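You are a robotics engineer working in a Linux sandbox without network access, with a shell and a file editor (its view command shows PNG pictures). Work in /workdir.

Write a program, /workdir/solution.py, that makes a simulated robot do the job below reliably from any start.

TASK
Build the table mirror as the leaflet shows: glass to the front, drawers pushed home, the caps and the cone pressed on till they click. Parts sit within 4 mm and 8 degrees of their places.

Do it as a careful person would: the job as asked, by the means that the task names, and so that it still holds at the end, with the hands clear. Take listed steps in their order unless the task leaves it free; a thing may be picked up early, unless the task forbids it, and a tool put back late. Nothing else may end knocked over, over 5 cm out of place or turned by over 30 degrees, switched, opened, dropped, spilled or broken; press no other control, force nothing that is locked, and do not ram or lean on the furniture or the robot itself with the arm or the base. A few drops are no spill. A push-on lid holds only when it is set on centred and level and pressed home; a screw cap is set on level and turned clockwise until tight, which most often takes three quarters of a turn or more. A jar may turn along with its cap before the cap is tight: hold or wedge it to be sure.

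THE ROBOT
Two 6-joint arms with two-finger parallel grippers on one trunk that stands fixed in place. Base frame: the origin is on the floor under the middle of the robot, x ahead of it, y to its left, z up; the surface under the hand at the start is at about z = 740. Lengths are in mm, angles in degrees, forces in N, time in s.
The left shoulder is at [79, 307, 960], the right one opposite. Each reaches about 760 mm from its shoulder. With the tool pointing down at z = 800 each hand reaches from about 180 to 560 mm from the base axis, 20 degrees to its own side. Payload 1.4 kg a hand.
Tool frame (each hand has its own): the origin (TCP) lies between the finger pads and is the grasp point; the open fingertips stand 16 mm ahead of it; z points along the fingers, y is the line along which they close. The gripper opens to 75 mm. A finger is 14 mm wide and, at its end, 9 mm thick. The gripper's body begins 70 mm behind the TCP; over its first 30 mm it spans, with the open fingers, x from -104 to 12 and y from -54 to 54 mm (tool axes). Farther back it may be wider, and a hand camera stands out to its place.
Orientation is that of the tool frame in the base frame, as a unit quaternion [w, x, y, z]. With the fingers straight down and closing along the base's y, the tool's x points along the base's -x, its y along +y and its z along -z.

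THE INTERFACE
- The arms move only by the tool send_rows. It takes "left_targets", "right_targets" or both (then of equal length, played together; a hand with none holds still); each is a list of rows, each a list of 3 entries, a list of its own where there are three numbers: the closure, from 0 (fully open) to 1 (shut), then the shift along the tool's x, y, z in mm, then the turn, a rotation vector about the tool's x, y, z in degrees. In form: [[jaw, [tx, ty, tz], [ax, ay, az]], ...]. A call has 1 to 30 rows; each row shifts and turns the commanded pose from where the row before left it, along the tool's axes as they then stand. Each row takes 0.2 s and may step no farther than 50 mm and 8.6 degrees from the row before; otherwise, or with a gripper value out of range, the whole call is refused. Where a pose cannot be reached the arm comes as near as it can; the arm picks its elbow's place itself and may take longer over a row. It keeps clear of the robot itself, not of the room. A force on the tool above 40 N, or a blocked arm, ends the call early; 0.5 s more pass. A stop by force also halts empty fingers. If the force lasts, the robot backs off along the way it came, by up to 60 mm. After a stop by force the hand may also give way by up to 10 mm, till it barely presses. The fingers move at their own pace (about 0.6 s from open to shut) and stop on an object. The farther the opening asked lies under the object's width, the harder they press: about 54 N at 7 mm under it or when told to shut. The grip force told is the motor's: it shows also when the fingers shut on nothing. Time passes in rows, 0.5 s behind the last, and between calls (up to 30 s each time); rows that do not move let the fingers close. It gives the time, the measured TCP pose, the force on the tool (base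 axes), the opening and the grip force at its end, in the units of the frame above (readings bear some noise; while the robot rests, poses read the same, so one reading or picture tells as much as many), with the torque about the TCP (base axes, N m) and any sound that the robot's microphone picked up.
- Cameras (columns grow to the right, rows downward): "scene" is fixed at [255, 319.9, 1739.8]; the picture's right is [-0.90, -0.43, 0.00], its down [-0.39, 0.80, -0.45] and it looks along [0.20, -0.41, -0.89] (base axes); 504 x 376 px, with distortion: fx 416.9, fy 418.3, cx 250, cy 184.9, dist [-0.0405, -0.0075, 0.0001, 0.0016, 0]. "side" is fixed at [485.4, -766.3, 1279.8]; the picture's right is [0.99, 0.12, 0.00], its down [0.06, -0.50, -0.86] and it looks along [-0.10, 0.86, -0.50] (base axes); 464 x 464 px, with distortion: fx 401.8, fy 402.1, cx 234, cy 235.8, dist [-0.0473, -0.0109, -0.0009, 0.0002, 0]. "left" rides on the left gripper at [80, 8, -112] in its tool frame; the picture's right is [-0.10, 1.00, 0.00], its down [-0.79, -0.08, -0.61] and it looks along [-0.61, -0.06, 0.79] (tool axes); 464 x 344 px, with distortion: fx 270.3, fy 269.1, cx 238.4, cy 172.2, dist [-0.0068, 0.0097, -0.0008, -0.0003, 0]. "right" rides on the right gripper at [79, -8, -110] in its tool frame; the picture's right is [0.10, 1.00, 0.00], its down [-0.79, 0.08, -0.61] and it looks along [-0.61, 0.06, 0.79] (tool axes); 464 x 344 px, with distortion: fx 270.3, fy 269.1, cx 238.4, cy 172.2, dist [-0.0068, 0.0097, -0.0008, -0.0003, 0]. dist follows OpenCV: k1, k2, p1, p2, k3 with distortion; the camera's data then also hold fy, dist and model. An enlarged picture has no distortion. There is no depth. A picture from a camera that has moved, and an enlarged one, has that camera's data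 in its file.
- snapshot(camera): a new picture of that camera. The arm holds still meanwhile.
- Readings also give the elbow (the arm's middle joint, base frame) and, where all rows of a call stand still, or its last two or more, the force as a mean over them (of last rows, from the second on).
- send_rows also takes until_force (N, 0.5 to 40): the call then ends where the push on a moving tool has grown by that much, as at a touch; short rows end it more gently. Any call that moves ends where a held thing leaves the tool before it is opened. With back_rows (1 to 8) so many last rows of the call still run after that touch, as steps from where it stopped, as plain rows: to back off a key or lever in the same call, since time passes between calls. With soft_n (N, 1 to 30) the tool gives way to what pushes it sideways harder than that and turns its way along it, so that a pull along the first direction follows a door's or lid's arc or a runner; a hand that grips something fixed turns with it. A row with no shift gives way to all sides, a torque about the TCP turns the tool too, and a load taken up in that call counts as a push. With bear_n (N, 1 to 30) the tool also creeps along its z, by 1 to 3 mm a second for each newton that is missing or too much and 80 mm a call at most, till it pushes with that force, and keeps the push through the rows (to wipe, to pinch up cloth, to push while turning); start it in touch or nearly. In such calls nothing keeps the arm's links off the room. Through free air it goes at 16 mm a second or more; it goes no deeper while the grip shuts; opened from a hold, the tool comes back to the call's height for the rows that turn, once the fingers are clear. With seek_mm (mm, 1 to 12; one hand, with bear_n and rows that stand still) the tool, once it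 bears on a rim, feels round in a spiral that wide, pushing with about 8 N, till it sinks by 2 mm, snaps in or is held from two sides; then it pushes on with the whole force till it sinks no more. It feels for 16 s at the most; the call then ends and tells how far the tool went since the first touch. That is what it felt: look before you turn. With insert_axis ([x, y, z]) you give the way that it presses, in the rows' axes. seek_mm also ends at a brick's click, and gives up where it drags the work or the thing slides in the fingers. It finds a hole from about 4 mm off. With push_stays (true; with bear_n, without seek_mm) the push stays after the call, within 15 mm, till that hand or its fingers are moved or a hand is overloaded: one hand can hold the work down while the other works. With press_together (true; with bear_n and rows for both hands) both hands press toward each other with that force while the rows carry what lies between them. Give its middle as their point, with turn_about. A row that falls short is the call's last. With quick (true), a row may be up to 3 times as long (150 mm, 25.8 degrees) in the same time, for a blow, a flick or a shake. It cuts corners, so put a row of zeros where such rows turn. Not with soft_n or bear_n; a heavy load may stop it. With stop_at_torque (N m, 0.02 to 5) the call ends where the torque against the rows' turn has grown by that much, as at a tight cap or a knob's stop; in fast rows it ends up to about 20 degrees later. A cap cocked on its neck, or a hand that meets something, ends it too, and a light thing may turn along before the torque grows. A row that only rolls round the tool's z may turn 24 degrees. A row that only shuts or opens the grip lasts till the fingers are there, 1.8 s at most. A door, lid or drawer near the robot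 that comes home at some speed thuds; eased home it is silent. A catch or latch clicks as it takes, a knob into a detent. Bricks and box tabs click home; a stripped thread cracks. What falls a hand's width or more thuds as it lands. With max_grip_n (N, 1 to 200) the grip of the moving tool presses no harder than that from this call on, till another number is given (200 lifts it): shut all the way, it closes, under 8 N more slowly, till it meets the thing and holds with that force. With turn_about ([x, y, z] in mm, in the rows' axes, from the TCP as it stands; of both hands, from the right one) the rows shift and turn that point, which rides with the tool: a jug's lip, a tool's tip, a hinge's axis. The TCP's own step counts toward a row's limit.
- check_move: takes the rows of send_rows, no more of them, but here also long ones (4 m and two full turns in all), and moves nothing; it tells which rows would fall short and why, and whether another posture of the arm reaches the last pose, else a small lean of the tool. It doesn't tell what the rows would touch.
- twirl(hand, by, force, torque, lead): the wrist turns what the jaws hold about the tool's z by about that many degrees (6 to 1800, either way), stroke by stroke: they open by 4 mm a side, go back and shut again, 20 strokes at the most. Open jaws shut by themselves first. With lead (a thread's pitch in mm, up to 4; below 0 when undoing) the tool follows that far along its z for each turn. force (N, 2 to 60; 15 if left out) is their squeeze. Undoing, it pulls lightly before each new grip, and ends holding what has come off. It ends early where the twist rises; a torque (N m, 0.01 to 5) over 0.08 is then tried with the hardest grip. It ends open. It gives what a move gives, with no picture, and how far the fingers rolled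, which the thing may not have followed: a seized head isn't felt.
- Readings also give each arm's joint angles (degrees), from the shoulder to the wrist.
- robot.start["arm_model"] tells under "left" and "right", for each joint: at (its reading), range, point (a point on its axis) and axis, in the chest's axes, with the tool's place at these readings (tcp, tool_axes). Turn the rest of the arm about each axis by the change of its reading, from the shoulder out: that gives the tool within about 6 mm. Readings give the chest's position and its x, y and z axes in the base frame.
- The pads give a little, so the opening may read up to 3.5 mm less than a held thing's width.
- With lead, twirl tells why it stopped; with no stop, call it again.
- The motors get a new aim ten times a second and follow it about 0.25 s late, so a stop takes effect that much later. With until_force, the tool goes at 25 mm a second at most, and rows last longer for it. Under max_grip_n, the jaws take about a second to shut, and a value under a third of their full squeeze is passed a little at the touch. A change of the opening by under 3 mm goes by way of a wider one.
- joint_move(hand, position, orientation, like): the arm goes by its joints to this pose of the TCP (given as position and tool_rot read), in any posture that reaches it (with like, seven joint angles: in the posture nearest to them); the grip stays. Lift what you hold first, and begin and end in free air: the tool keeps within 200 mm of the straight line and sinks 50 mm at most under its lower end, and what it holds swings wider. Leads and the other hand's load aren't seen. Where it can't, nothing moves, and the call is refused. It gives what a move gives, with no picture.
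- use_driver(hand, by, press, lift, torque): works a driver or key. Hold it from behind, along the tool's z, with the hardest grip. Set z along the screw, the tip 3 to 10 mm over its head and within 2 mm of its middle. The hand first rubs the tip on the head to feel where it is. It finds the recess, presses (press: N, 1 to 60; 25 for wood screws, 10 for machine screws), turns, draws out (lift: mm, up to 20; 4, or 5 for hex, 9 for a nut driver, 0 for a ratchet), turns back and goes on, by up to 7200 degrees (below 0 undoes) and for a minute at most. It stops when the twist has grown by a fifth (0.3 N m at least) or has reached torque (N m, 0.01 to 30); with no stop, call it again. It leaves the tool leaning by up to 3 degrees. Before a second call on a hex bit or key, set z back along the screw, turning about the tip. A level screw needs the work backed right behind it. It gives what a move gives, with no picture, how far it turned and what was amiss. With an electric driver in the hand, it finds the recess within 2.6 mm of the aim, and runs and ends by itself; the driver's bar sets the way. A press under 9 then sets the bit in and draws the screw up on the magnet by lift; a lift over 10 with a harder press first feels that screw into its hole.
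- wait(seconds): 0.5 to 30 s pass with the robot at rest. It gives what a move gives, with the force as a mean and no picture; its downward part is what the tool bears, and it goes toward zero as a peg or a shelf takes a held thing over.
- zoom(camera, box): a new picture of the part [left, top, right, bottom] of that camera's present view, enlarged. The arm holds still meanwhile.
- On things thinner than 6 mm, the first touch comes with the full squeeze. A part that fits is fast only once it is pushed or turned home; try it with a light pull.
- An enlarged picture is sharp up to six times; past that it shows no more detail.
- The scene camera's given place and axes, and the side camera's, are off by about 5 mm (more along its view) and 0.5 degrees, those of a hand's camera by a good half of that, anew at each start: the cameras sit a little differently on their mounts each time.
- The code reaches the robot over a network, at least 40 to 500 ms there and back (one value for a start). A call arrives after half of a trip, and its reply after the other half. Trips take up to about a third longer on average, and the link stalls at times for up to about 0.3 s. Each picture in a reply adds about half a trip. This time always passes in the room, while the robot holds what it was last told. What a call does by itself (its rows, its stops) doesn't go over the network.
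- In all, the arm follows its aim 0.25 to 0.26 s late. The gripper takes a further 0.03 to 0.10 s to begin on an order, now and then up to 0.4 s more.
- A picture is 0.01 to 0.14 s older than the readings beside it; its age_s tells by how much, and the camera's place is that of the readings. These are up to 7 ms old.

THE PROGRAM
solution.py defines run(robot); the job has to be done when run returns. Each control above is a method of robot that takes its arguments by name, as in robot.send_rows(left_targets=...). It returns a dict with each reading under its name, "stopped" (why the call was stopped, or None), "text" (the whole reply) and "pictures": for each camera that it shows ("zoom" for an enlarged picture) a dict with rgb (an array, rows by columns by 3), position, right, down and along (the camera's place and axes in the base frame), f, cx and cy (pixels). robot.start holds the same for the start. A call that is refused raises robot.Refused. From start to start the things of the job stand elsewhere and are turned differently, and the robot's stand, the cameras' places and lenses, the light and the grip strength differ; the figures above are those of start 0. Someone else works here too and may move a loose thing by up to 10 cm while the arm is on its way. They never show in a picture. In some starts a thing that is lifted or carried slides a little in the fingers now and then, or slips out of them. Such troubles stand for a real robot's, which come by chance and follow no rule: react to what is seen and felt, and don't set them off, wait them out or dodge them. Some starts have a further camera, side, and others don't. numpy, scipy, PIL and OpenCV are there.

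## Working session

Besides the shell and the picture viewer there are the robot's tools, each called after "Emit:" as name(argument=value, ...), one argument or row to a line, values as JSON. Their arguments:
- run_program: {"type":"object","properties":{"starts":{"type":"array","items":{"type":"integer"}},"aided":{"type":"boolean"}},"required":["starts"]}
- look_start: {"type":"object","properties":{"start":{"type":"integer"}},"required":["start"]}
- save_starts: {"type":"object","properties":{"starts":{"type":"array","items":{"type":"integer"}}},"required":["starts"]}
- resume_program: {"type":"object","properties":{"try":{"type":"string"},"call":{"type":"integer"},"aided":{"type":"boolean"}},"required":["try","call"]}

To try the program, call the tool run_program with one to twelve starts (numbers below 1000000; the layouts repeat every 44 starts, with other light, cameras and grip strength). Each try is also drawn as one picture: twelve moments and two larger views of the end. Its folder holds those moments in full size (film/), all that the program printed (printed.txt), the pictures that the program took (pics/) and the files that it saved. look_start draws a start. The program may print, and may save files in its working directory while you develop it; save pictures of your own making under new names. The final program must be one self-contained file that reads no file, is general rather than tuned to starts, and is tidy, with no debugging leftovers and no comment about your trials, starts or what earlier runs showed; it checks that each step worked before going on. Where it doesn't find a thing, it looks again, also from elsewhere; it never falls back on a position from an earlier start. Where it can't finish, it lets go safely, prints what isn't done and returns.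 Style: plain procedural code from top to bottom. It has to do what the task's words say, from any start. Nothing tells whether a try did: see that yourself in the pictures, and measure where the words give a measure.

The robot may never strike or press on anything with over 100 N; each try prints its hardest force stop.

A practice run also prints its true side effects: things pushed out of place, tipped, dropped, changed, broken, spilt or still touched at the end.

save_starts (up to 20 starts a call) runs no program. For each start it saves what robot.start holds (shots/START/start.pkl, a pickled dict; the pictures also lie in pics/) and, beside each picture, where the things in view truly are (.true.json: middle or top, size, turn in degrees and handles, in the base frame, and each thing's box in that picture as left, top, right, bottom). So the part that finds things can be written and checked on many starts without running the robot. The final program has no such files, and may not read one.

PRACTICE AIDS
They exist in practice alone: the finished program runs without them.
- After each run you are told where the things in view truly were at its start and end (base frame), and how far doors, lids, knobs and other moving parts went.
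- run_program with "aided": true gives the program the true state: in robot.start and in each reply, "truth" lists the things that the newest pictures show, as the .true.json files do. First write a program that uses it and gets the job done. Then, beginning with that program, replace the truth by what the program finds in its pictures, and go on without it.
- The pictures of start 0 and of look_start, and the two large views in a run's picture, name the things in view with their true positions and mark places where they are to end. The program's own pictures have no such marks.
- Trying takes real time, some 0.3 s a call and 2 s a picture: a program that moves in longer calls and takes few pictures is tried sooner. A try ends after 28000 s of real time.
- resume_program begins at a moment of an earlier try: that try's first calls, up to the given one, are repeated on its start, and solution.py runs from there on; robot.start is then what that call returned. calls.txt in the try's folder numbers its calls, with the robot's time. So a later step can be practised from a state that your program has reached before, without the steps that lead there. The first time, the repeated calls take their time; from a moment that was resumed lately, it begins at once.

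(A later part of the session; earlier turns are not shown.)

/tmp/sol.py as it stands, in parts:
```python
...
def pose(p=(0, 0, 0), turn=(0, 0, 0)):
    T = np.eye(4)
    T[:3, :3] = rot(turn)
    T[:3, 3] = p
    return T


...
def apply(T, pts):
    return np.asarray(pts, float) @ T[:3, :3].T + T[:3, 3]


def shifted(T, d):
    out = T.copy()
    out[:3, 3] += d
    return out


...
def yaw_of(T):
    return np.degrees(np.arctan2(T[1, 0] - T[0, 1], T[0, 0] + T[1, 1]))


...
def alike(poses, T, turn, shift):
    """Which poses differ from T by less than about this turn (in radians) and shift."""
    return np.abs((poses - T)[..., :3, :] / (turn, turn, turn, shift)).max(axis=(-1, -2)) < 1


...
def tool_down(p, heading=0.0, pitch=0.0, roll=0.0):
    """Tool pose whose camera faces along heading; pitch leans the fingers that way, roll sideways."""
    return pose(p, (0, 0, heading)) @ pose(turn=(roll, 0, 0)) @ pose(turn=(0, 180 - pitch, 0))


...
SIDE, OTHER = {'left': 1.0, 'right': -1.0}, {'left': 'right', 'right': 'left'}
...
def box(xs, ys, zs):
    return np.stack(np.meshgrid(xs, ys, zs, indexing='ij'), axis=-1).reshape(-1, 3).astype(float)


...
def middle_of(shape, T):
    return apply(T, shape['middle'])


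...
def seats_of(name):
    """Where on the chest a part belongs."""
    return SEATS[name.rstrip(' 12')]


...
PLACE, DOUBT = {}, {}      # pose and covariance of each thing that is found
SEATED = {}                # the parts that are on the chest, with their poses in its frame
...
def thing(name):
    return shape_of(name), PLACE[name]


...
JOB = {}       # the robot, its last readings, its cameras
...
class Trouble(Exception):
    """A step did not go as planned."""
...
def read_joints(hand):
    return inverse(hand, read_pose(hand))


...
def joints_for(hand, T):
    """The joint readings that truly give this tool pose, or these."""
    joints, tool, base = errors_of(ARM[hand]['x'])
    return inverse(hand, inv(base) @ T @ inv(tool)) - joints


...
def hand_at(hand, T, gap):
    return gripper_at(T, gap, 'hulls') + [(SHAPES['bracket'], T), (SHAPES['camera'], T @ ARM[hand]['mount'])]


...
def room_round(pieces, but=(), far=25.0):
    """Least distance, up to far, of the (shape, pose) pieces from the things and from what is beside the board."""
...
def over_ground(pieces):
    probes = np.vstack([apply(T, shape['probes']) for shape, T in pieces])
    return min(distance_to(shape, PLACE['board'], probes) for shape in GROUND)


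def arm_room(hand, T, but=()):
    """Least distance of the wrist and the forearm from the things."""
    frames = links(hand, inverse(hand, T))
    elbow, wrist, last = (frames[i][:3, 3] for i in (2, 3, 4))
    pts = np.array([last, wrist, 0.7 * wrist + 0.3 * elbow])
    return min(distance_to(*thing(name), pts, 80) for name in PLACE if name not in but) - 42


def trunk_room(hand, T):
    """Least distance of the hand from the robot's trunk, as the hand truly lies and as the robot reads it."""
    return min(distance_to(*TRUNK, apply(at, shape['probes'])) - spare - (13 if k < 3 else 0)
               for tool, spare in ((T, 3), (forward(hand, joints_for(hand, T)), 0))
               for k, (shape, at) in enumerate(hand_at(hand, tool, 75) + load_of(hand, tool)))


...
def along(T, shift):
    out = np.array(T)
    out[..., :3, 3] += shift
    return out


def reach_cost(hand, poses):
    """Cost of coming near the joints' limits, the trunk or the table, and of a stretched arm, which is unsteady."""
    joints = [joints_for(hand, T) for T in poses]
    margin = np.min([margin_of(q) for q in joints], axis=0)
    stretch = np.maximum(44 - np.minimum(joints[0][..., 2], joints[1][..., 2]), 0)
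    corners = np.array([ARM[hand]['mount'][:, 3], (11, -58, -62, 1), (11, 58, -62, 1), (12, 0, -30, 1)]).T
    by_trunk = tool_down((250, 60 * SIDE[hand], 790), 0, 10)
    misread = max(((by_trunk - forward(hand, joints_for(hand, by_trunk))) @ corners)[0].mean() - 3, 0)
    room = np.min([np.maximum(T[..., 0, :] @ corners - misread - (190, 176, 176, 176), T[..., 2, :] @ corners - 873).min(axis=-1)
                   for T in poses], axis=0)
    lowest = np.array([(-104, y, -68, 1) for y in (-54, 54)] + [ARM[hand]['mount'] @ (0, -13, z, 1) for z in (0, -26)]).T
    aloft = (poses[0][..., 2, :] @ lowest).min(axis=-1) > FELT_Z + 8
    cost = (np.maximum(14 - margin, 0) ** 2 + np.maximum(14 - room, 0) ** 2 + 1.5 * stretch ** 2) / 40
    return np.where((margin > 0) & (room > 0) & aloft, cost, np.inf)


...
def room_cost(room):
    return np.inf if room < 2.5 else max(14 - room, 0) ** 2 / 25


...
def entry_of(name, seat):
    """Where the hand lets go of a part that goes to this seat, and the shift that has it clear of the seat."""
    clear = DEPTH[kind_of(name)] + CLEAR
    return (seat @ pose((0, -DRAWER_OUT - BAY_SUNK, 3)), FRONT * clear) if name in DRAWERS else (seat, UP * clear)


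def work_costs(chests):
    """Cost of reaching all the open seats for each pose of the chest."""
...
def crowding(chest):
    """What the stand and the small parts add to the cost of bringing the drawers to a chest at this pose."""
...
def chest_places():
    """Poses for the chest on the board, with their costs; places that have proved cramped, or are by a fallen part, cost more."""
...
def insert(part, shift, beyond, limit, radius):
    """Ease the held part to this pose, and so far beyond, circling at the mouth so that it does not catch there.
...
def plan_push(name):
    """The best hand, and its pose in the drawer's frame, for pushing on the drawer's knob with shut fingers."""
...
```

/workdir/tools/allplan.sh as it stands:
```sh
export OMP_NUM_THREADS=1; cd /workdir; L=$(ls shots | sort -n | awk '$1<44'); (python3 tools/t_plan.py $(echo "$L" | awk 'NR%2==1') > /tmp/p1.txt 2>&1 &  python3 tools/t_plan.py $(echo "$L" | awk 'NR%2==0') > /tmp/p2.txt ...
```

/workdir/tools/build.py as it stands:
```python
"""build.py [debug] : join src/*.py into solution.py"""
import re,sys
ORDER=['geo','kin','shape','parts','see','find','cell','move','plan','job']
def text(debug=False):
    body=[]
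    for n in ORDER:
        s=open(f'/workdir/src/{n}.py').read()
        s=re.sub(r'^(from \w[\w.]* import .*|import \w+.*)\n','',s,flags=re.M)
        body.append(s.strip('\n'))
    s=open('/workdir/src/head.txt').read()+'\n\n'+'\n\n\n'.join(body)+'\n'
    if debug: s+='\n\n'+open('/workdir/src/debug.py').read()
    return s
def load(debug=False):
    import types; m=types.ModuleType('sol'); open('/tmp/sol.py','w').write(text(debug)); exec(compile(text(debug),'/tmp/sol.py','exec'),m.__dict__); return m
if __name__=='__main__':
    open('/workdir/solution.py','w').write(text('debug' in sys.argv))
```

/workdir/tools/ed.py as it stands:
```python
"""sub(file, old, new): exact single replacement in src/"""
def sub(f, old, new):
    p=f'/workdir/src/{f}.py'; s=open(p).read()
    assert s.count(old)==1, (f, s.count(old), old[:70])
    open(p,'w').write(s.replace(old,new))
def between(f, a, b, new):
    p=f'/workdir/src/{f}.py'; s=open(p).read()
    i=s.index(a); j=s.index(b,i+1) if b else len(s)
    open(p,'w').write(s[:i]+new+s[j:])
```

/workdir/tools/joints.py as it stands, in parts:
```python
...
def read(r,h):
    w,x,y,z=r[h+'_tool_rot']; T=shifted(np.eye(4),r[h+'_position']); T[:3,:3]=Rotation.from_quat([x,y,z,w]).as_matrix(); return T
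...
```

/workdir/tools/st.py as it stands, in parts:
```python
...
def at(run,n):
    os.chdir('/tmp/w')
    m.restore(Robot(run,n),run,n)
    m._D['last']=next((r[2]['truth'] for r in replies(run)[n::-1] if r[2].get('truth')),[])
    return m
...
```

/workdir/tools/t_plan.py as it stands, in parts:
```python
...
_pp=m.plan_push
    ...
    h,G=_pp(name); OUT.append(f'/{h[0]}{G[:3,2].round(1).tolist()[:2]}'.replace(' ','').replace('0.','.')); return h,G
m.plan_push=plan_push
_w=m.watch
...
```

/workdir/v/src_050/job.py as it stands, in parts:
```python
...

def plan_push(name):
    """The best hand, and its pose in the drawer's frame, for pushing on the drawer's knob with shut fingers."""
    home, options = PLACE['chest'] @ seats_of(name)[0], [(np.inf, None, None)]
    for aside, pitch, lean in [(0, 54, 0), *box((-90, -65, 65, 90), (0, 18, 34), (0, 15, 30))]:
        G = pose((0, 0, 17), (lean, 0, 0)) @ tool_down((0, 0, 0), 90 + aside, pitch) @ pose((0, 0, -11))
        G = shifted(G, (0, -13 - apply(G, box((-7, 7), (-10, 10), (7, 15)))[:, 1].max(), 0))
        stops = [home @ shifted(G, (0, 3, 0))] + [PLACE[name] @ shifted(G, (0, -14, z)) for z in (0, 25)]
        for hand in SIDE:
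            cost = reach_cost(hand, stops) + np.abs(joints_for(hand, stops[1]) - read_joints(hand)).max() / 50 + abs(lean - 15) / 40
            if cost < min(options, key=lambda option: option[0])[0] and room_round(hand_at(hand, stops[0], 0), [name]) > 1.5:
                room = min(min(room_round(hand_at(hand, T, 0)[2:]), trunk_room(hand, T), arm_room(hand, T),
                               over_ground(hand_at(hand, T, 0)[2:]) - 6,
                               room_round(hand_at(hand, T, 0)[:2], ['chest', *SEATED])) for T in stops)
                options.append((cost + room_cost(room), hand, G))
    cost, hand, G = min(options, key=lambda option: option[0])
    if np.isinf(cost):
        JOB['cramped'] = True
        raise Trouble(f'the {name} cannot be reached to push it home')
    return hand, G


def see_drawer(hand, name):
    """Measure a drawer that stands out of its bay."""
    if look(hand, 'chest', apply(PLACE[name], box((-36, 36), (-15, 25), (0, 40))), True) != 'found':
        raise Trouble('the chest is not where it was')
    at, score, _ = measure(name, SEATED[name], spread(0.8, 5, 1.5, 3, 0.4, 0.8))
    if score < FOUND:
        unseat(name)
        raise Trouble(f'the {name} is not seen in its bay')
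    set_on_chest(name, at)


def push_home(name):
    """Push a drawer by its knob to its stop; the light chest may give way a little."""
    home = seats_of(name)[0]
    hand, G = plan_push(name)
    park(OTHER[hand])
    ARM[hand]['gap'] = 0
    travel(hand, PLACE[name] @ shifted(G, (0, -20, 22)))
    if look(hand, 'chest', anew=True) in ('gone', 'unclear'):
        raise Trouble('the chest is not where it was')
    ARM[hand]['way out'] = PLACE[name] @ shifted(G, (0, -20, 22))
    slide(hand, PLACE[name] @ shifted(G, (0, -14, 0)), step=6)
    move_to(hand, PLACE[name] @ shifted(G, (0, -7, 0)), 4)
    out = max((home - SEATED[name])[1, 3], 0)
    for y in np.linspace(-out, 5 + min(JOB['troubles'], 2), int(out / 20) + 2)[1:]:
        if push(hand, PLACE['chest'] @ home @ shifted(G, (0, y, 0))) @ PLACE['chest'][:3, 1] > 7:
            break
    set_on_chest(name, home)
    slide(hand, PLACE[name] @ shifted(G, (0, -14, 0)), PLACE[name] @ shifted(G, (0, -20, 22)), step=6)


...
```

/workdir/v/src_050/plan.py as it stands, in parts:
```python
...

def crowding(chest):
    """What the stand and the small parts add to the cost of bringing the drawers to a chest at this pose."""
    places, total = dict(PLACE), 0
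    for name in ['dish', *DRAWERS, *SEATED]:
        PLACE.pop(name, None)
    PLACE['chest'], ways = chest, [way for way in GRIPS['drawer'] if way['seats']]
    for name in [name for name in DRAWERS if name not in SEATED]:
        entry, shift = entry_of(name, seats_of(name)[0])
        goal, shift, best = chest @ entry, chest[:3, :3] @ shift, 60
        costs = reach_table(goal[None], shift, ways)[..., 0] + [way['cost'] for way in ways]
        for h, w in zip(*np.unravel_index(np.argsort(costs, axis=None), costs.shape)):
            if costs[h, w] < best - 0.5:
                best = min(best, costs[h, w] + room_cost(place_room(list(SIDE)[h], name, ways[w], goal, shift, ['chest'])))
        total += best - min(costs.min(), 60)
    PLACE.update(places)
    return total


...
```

Emit:
run_program(
  starts=[12,11,56],
  aided=true,
)

```text
start 12: the program ran to its end; ended at 96 s after 47 calls; force stops 0; side effects: none; picture: runs/053_start12/film.png
truly, at the start (base frame, mm): cream drawer chest middle [469.0, -79.0, 785.0], turned 39.0 degrees; green mini drawer middle [463.0, 165.0, 765.0], turned -90.0 degrees; pink mini drawer middle [610.0, 165.0, 765.0], turned -90.0 degrees; purple mini drawer middle [463.0, 75.0, 765.0], turned -90.0 degrees; gold mirror post middle [545.0, -255.0, 805.0], turned -90.0 degrees; gold mirror post middle [545.0, -335.0, 805.0], turned -90.0 degrees; round pink mirror middle [635.0, -295.0, 812.0], turned -90.0 degrees; blue earring dish middle [578.0, 62.0, 756.0], turned 85.0 degrees; white post cap middle [445.0, -230.0, 759.0], turned -90.0 degrees; white post cap middle [445.0, -290.0, 759.0], turned -90.0 degrees; yellow ring cone middle [445.0, -350.0, 773.0], turned -90.0 degrees; wooden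 parts stand middle [590.0, -295.0, 781.0], turned -90.0 degrees; green felt board middle [535.0, -90.0, 744.0], turned -90.0 degrees; white washing basket middle [625.0, 390.0, 785.0], turned 180.0 degrees; lilac t-shirt middle [648.0, 398.0, 788.0]; folded lilac t-shirt middle [569.0, -584.0, 769.0], turned -89.0 degrees
truly, at the end (base frame, mm): cream drawer chest middle [469.0, -79.0, 785.0], turned 39.0 degrees; green mini drawer middle [463.0, 165.0, 765.0], turned -90.0 degrees; pink mini drawer middle [610.0, 165.0, 765.0], turned -90.0 degrees; purple mini drawer middle [463.0, 75.0, 765.0], turned -90.0 degrees; gold mirror post middle [545.0, -255.0, 805.0], turned -90.0 degrees; gold mirror post middle [545.0, -335.0, 805.0], turned -90.0 degrees; round pink mirror middle [635.0, -295.0, 812.0], turned -90.0 degrees; blue earring dish middle [578.0, 62.0, 756.0], turned 85.0 degrees; white post cap middle [445.0, -230.0, 759.0], turned -90.0 degrees; white post cap middle [445.0, -290.0, 759.0], turned -90.0 degrees; yellow ring cone middle [445.0, -350.0, 773.0], turned -90.0 degrees; green felt board middle [535.0, -90.0, 744.0], turned -90.0 degrees
right -32 159 None True [165.3 -15.1 780.3] [1.5, 1.5, 27.4, 38.8, 40.0] clock: 33.4
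left_position: [153.1, 365.6, 997.3]
left_tool_rot: [-0.002, -0.3, 0.954, 0.0]
left_force: [0.6, 0.4, -1.0]
left_moment: [0.0, -0.01, -0.03]
left_fi
right -10 165 None True [168.4 -16.  775. ] [0.5, 0.5, 7.9, 32.3, 33.5] clock: 61.3
left_position: [153.0, 365.5, 997.3]
left_tool_rot: [-0.002, -0.3, 0.954, 0.0]
left_force: [-0.1, 0.3, 0.2]
left_moment: [0.0, -0.02, 0.02]
left_fin
left -28 162 None True [165.8 -16.5 780.5] [2.7, 2.7, 26.0, 37.9, 40.0] clock: 90.6
left_position: [165.8, -16.5, 780.5]
left_tool_rot: [-0.242, -0.001, 0.97, 0.001]
left_force: [0.8, 0.0, 0.3]
left_moment: [-0.01, -0.01, 0.01]
left

start 11: the program ran to its end; ended at 104 s after 47 calls; force stops 0; side effects: none; picture: runs/053_start11/film.png
truly, at the start (base frame, mm): cream drawer chest middle [458.0, 1.0, 785.0], turned 71.0 degrees; green mini drawer middle [468.0, 243.0, 765.0], turned -92.0 degrees; pink mini drawer middle [615.0, 238.0, 765.0], turned -92.0 degrees; purple mini drawer middle [465.0, 153.0, 765.0], turned -92.0 degrees; gold mirror post middle [535.0, -180.0, 805.0], turned -92.0 degrees; gold mirror post middle [532.0, -260.0, 805.0], turned -92.0 degrees; round pink mirror middle [624.0, -223.0, 812.0], turned -92.0 degrees; blue earring dish middle [602.0, -46.0, 756.0], turned 106.0 degrees; white post cap middle [436.0, -151.0, 759.0], turned -92.0 degrees; white post cap middle [453.0, -202.0, 759.0], turned 73.0 degrees; yellow ring cone middle [451.0, -289.0, 773.0], turned 0.0 degrees; folded lilac t-shirt middle [569.0, -534.0, 769.0], turned -89.0 degrees; white washing basket middle [625.0, 440.0, 785.0], turned -180.0 degrees; lilac t-shirt middle [647.0, 448.0, 788.0]; folded lilac t-shirt middle [586.0, -529.0, 749.0], turned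 -91.0 degrees
truly, at the end (base frame, mm): cream drawer chest middle [458.0, 1.0, 785.0], turned 71.0 degrees; green mini drawer middle [468.0, 243.0, 765.0], turned -92.0 degrees; pink mini drawer middle [615.0, 238.0, 765.0], turned -92.0 degrees; purple mini drawer middle [465.0, 153.0, 765.0], turned -92.0 degrees; gold mirror post middle [535.0, -180.0, 805.0], turned -92.0 degrees; gold mirror post middle [532.0, -260.0, 805.0], turned -92.0 degrees; round pink mirror middle [624.0, -223.0, 812.0], turned -92.0 degrees; blue earring dish middle [602.0, -46.0, 756.0], turned 106.0 degrees; white post cap middle [436.0, -151.0, 759.0], turned -92.0 degrees; white post cap middle [453.0, -202.0, 759.0], turned 73.0 degrees; yellow ring cone middle [451.0, -289.0, 773.0], turned 0.0 degrees
right -32 159 None True [163.8 -15.9 780.4] [1.5, 1.5, 27.4, 38.8, 40.0] clock: 34.8
left_position: [153.6, 365.2, 996.8]
left_tool_rot: [0.002, -0.299, 0.954, 0.003]
left_force: [-0.5, 0.3, 0.7]
left_moment: [-0.01, 0.02, 0.0]
left_
right -10 165 None True [169.6 -15.5 774.8] [0.5, 0.5, 7.9, 32.3, 33.7] clock: 63.9
left_position: [153.5, 365.2, 996.9]
left_tool_rot: [0.002, -0.299, 0.954, 0.003]
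left_force: [-0.6, -0.8, 0.5]
left_moment: [-0.04, -0.01, 0.01]
le
left -28 162 None True [166.2 -14.8 779.8] [2.7, 2.7, 26.0, 37.9, 40.0] clock: 94.2
left_position: [166.2, -14.8, 779.8]
left_tool_rot: [-0.245, 0.0, 0.969, 0.0]
left_force: [0.8, -0.9, -0.7]
left_moment: [0.03, -0.04, 0.02]
left_fi

start 56: the program ran to its end; ended at 96 s after 46 calls; force stops 0; side effects: none; picture: runs/053_start56/film.png
truly, at the start (base frame, mm): cream drawer chest middle [469.0, -79.0, 785.0], turned 39.0 degrees; green mini drawer middle [463.0, 165.0, 765.0], turned -90.0 degrees; pink mini drawer middle [610.0, 165.0, 765.0], turned -90.0 degrees; purple mini drawer middle [463.0, 75.0, 765.0], turned -90.0 degrees; gold mirror post middle [545.0, -255.0, 805.0], turned -90.0 degrees; gold mirror post middle [545.0, -335.0, 805.0], turned -90.0 degrees; round pink mirror middle [635.0, -295.0, 812.0], turned -90.0 degrees; blue earring dish middle [578.0, 62.0, 756.0], turned 85.0 degrees; white post cap middle [445.0, -230.0, 759.0], turned -90.0 degrees; white post cap middle [445.0, -290.0, 759.0], turned -90.0 degrees; yellow ring cone middle [445.0, -350.0, 773.0], turned -90.0 degrees; wooden parts stand middle [590.0, -295.0, 781.0], turned -90.0 degrees; green felt board middle [535.0, -90.0, 744.0], turned -90.0 degrees; white washing basket middle [625.0, 390.0, 785.0], turned 180.0 degrees; lilac t-shirt middle [648.0, 398.0, 788.0]
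truly, at the end (base frame, mm): cream drawer chest middle [469.0, -79.0, 785.0], turned 39.0 degrees; green mini drawer middle [463.0, 165.0, 765.0], turned -90.0 degrees; pink mini drawer middle [610.0, 165.0, 765.0], turned -90.0 degrees; purple mini drawer middle [463.0, 75.0, 765.0], turned -90.0 degrees; gold mirror post middle [545.0, -255.0, 805.0], turned -90.0 degrees; gold mirror post middle [545.0, -335.0, 805.0], turned -90.0 degrees; round pink mirror middle [635.0, -295.0, 812.0], turned -90.0 degrees; blue earring dish middle [578.0, 62.0, 756.0], turned 85.0 degrees; white post cap middle [445.0, -230.0, 759.0], turned -90.0 degrees; white post cap middle [445.0, -290.0, 759.0], turned -90.0 degrees; yellow ring cone middle [445.0, -350.0, 773.0], turned -90.0 degrees
right -32 162 None True [165.4 -15.3 780.3] [2.7, 2.7, 30.4, 39.3, 40.0] clock: 31.2
left_position: [153.9, 364.9, 997.2]
left_tool_rot: [0.001, -0.302, 0.953, 0.001]
left_force: [-0.7, -0.5, -0.1]
left_moment: [0.02, 0.0, -0.01]
lef
right -10 165 None True [169.4 -16.  775.1] [0.5, 0.5, 7.9, 32.3, 33.8] clock: 58.4
left_position: [154.1, 364.9, 997.2]
left_tool_rot: [0.001, -0.302, 0.953, 0.002]
left_force: [0.0, 0.6, -0.2]
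left_moment: [0.01, -0.01, -0.01]
lef
left -28 162 None True [165.7 -16.1 780.3] [2.7, 2.7, 26.0, 37.9, 40.0] clock: 86.8
left_position: [165.7, -16.1, 780.3]
left_tool_rot: [-0.242, 0.002, 0.97, 0.0]
left_force: [0.6, -1.3, -0.2]
left_moment: [0.02, -0.01, 0.04]
left_f
```

```bash
cd /workdir; export OMP_NUM_THREADS=1; python3 - <<'E'
import sys; sys.path.insert(0,'tools')
from ed import *
sub('move',"- spare - (13 if k < 3 else 0)\n","- spare - {0: 6, 1: 6, 2: 13}.get(k, 0)\n")
sub('plan',"(190, 176, 176, 176)","(190, 176, 176, 169)")
E
python3 tools/build.py debug
cat > /tmp/r.py <<'E'
import sys,time; sys.path.insert(0,'/workdir/tools')
from st import *
np.set_printoptions(precision=1,suppress=True,linewidth=200)
m=at('051_start41',140)
print({n:m.middle_of(*m.thing(n)).round(0).tolist() for n in m.PLACE})
def pushes(chest):
    places=dict(m.PLACE); out=[]
    for n in ['dish',*m.DRAWERS]: m.PLACE.pop(n,None)
    m.PLACE['chest']=chest
    for n in m.DRAWERS:
        m.PLACE[n]=chest@m.entry_of(n,m.seats_of(n)[0])[0]
        try: h,G=m.plan_push(n); out.append(h[0])
        except m.Trouble: out.append('-')
        del m.PLACE[n]
    m.PLACE.update(places); return ''.join(out)
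for without in ([],list(m.DRAWERS)):
    places=dict(m.PLACE)
    if without:
        for n,y in zip(without,(300,305,310)): m.PLACE[n]=m.pose((450,y,748),(0,0,-90))
    t=time.time(); poses,costs=m.chest_places(); print(len(poses),time.time()-t)
    seen=[]
    for i in np.argsort(costs):
        if any(m.alike(poses[i],T,0.1,25) for T in seen): continue
        seen.append(poses[i]); t=time.time()
        print(poses[i][:2,3],round(m.yaw_of(poses[i])),round(costs[i],1),'work',m.work_costs(poses[i][None]).round(1),'crowd',round(m.crowding(poses[i]),1),pushes(poses[i]),round(time.time()-t,2))
        if len(seen)>9: break
    m.PLACE.update(places)
E
timeout 300 python3 /tmp/r.py
```

```text
{'board': [337.0, -48.0, 746.0], 'stand': [392.0, -254.0, 780.0], 'mirror': [437.0, -254.0, 811.0], 'post 1': [347.0, -295.0, 804.0], 'post 2': [345.0, -214.0, 804.0], 'cone': [246.0, -309.0, 773.0], 'cap 1': [246.0, -188.0, 759.0], 'cap 2': [258.0, -236.0, 759.0], 'chest': [426.0, -20.0, 790.0], 'green drawer': [265.0, 208.0, 765.0], 'pink drawer': [424.0, 228.0, 765.0], 'purple drawer': [264.0, 117.0, 765.0], 'dish': [457.0, 133.0, 755.0]}
51 2.6385271549224854
[361.3 -78.3] -150 26.8 work [17.6] crowd 4.7 --- 1.05
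[373.4  17.7] -140 30.3 work [16.9] crowd 4.3 --- 1.05
[409.4 -30.3] -80 32.1 work [25.3] crowd 6.7 --- 1.11
[397.4 -30.3] -70 32.2 work [25.8] crowd 6.1 --- 1.05
[397.4 -42.3] -90 32.4 work [25.4] crowd 7.0 --- 1.27
[433.4 -30.3] -90 inf work [25.1] crowd 2.9 --- 1.12
111 4.148106336593628
[373.4  29.7] -140 15.7 work [10.3] crowd 4.3 --- 1.01
[373.5  89.7] -40 17.9 work [12.9] crowd 3.9 --- 1.07
[373.5  65.7] -140 18.0 work [10.6] crowd 7.4 --- 0.86
[361.4  29.7] -150 18.0 work [11.2] crowd 5.3 --- 0.94
[373.5 125.7] -40 18.3 work [13.3] crowd 3.9 --- 1.06
[373.5  53.7] -40 18.6 work [13.6] crowd 3.9 --- 1.08
[385.4  29.7] -120 19.1 work [13.1] crowd 5.6 --- 1.12
[385.5  77.7] -120 19.7 work [13.7] crowd 5.6 --- 1.28
[385.5 113.7] -120 22.2 work [14.3] crowd 8.0 --- 1.34
[373.5 101.7] -140 27.7 work [10.5] crowd 16.1 --- 1.1
```

```bash
cd /workdir; export OMP_NUM_THREADS=1; python3 - <<'E'
import sys; sys.path.insert(0,'tools')
from ed import *
s=open('src/job.py').read()
i=s.index("def plan_push(name):"); j=s.index("def see_drawer")
open('src/job.py','w').write(s[:i]+s[j:])
sub('job',"""    hand, G = plan_push(name)
""","""    cost, hand, G = plan_push(name, 0.02)
    if np.isinf(cost):
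        JOB['cramped'] = True
        raise Trouble(f'the {name} cannot be reached to push it home')
""")
sub('plan',"def crowding(chest):",'''def push_poses():
    """Poses, in a drawer's frame, in which the shut fingers touch its knob, with their costs."""
    poses, costs = [], []
    for aside, pitch, lean in [(0, 54, 0), *box((-90, -65, 65, 90), (0, 18, 34), (0, 15, 30))]:
        G = pose((0, 0, 17), (lean, 0, 0)) @ tool_down((0, 0, 0), 90 + aside, pitch) @ pose((0, 0, -11))
        poses.append(shifted(G, (0, -13 - apply(G, box((-7, 7), (-10, 10), (7, 15)))[:, 1].max(), 0)))
        costs.append(abs(lean - 15) / 40)
    return np.array(poses), np.array(costs)


PUSHES, PUSH_COSTS = push_poses()


def plan_push(name, per_degree=0.0):
    """The least cost of pushing a drawer home, with the hand and its pose for that; the way there may count too."""
    stops = [PLACE['chest'] @ seats_of(name)[0] @ along(PUSHES, (0, 3, 0))] + [PLACE[name] @ along(PUSHES, (0, -14, z)) for z in (0, 25)]
    costs = np.array([reach_cost(hand, stops) + per_degree * np.abs(joints_for(hand, stops[1]) - read_joints(hand)).max(axis=1)
                      for hand in SIDE]) + PUSH_COSTS
    best = np.inf, None, None
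    for h, k in zip(*np.unravel_index(np.argsort(costs, axis=None), costs.shape)):
        hand = list(SIDE)[h]
        if costs[h, k] < best[0] and room_round(hand_at(hand, stops[0][k], 0), [name]) > 1.5:
            room = min(min(room_round(hand_at(hand, T, 0)[2:]), trunk_room(hand, T), arm_room(hand, T),
                           over_ground(hand_at(hand, T, 0)[2:]) - 6,
                           room_round(hand_at(hand, T, 0)[:2], ['chest', name, *SEATED])) for T in np.array(stops)[:, k])
            best = min(best, (costs[h, k] + room_cost(room), hand, PUSHES[k]), key=lambda option: option[0])
    return best


def crowding(chest):''')
s=open('tools/t_plan.py').read()
i=s.index("def plan_push(name):"); j=s.index("m.plan_push=plan_push")
s=s[:i]+"""def plan_push(name,*a):
    r=_pp(name,*a)
    if a: OUT.append(f'/{str(r[1])[0]}{r[0]:.0f}')
    return r
"""+s[j:]
open('tools/t_plan.py','w').write(s)
s=open('/tmp/r.py').read()
s=s.replace("""        try: h,G=m.plan_push(n); out.append(h[0])
        except m.Trouble: out.append('-')
""","""        c,h,G=m.plan_push(n); out.append(f'{str(h)[0]}{c:.0f} ')
""")
open('/tmp/r.py','w').write(s)
E
timeout 300 python3 /tmp/r.py
```

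```text
{'board': [337.0, -48.0, 746.0], 'stand': [392.0, -254.0, 780.0], 'mirror': [437.0, -254.0, 811.0], 'post 1': [347.0, -295.0, 804.0], 'post 2': [345.0, -214.0, 804.0], 'cone': [246.0, -309.0, 773.0], 'cap 1': [246.0, -188.0, 759.0], 'cap 2': [258.0, -236.0, 759.0], 'chest': [426.0, -20.0, 790.0], 'green drawer': [265.0, 208.0, 765.0], 'pink drawer': [424.0, 228.0, 765.0], 'purple drawer': [264.0, 117.0, 765.0], 'dish': [457.0, 133.0, 755.0]}
51 2.733271837234497
[361.3 -78.3] -150 26.8 work [17.6] crowd 4.7 l0 l0 l0  0.36
[373.4  17.7] -140 30.3 work [16.9] crowd 4.3 l0 l0 l0  0.4
[409.4 -30.3] -80 32.1 work [25.3] crowd 6.7 l0 l0 l0  0.43
[397.4 -30.3] -70 32.2 work [25.8] crowd 6.1 l0 l0 l0  0.42
[397.4 -42.3] -90 32.4 work [25.4] crowd 7.0 l0 l0 l0  0.52
[433.4 -30.3] -90 inf work [25.1] crowd 2.9 l0 l0 l0  0.39
111 4.035114049911499
[373.4  29.7] -140 15.7 work [10.3] crowd 4.3 l0 l0 l0  0.42
[373.5  89.7] -40 17.9 work [12.9] crowd 3.9 l0 l0 l0  0.41
[373.5  65.7] -140 18.0 work [10.6] crowd 7.4 l0 l0 l0  0.45
[361.4  29.7] -150 18.0 work [11.2] crowd 5.3 l0 l0 l0  0.41
[373.5 125.7] -40 18.3 work [13.3] crowd 3.9 l0 l0 l0  0.4
[373.5  53.7] -40 18.6 work [13.6] crowd 3.9 l0 l0 l0  0.41
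[385.4  29.7] -120 19.1 work [13.1] crowd 5.6 l0 l0 l1  0.46
[385.5  77.7] -120 19.7 work [13.7] crowd 5.6 l0 l0 l1  0.47
[385.5 113.7] -120 22.2 work [14.3] crowd 8.0 l0 l0 l1  0.51
[373.5 101.7] -140 27.7 work [10.5] crowd 16.1 l1 l1 l0  0.58
```

```bash
cd /workdir && ls runs | tail -8 && wc -l src/*.py && grep -v "missing \[\]" /tmp/new.txt | head; echo ---; grep -v "missing \[\]" /tmp/base.txt | head
```

```text
051_start41
051_start60
051_start82
051_start85
052_start41
053_start11
053_start12
053_start56
   363 src/cell.py
   220 src/debug.py
    63 src/dev0.py
    33 src/dev1.py
   270 src/find.py
    76 src/geo.py
   651 src/job.py
    56 src/kin.py
   271 src/move.py
   149 src/parts.py
   421 src/plan.py
   346 src/see.py
   140 src/shape.py
  3059 total
036_start71 missing ['chest'] dish (array([366.3,  63.4, 755.8]), [-0.0, -0.0, 1.0]) 5s
---
036_start71 missing ['chest'] dish (array([366.3,  63.4, 755.8]), [-0.0, -0.0, 1.0]) 5s
```

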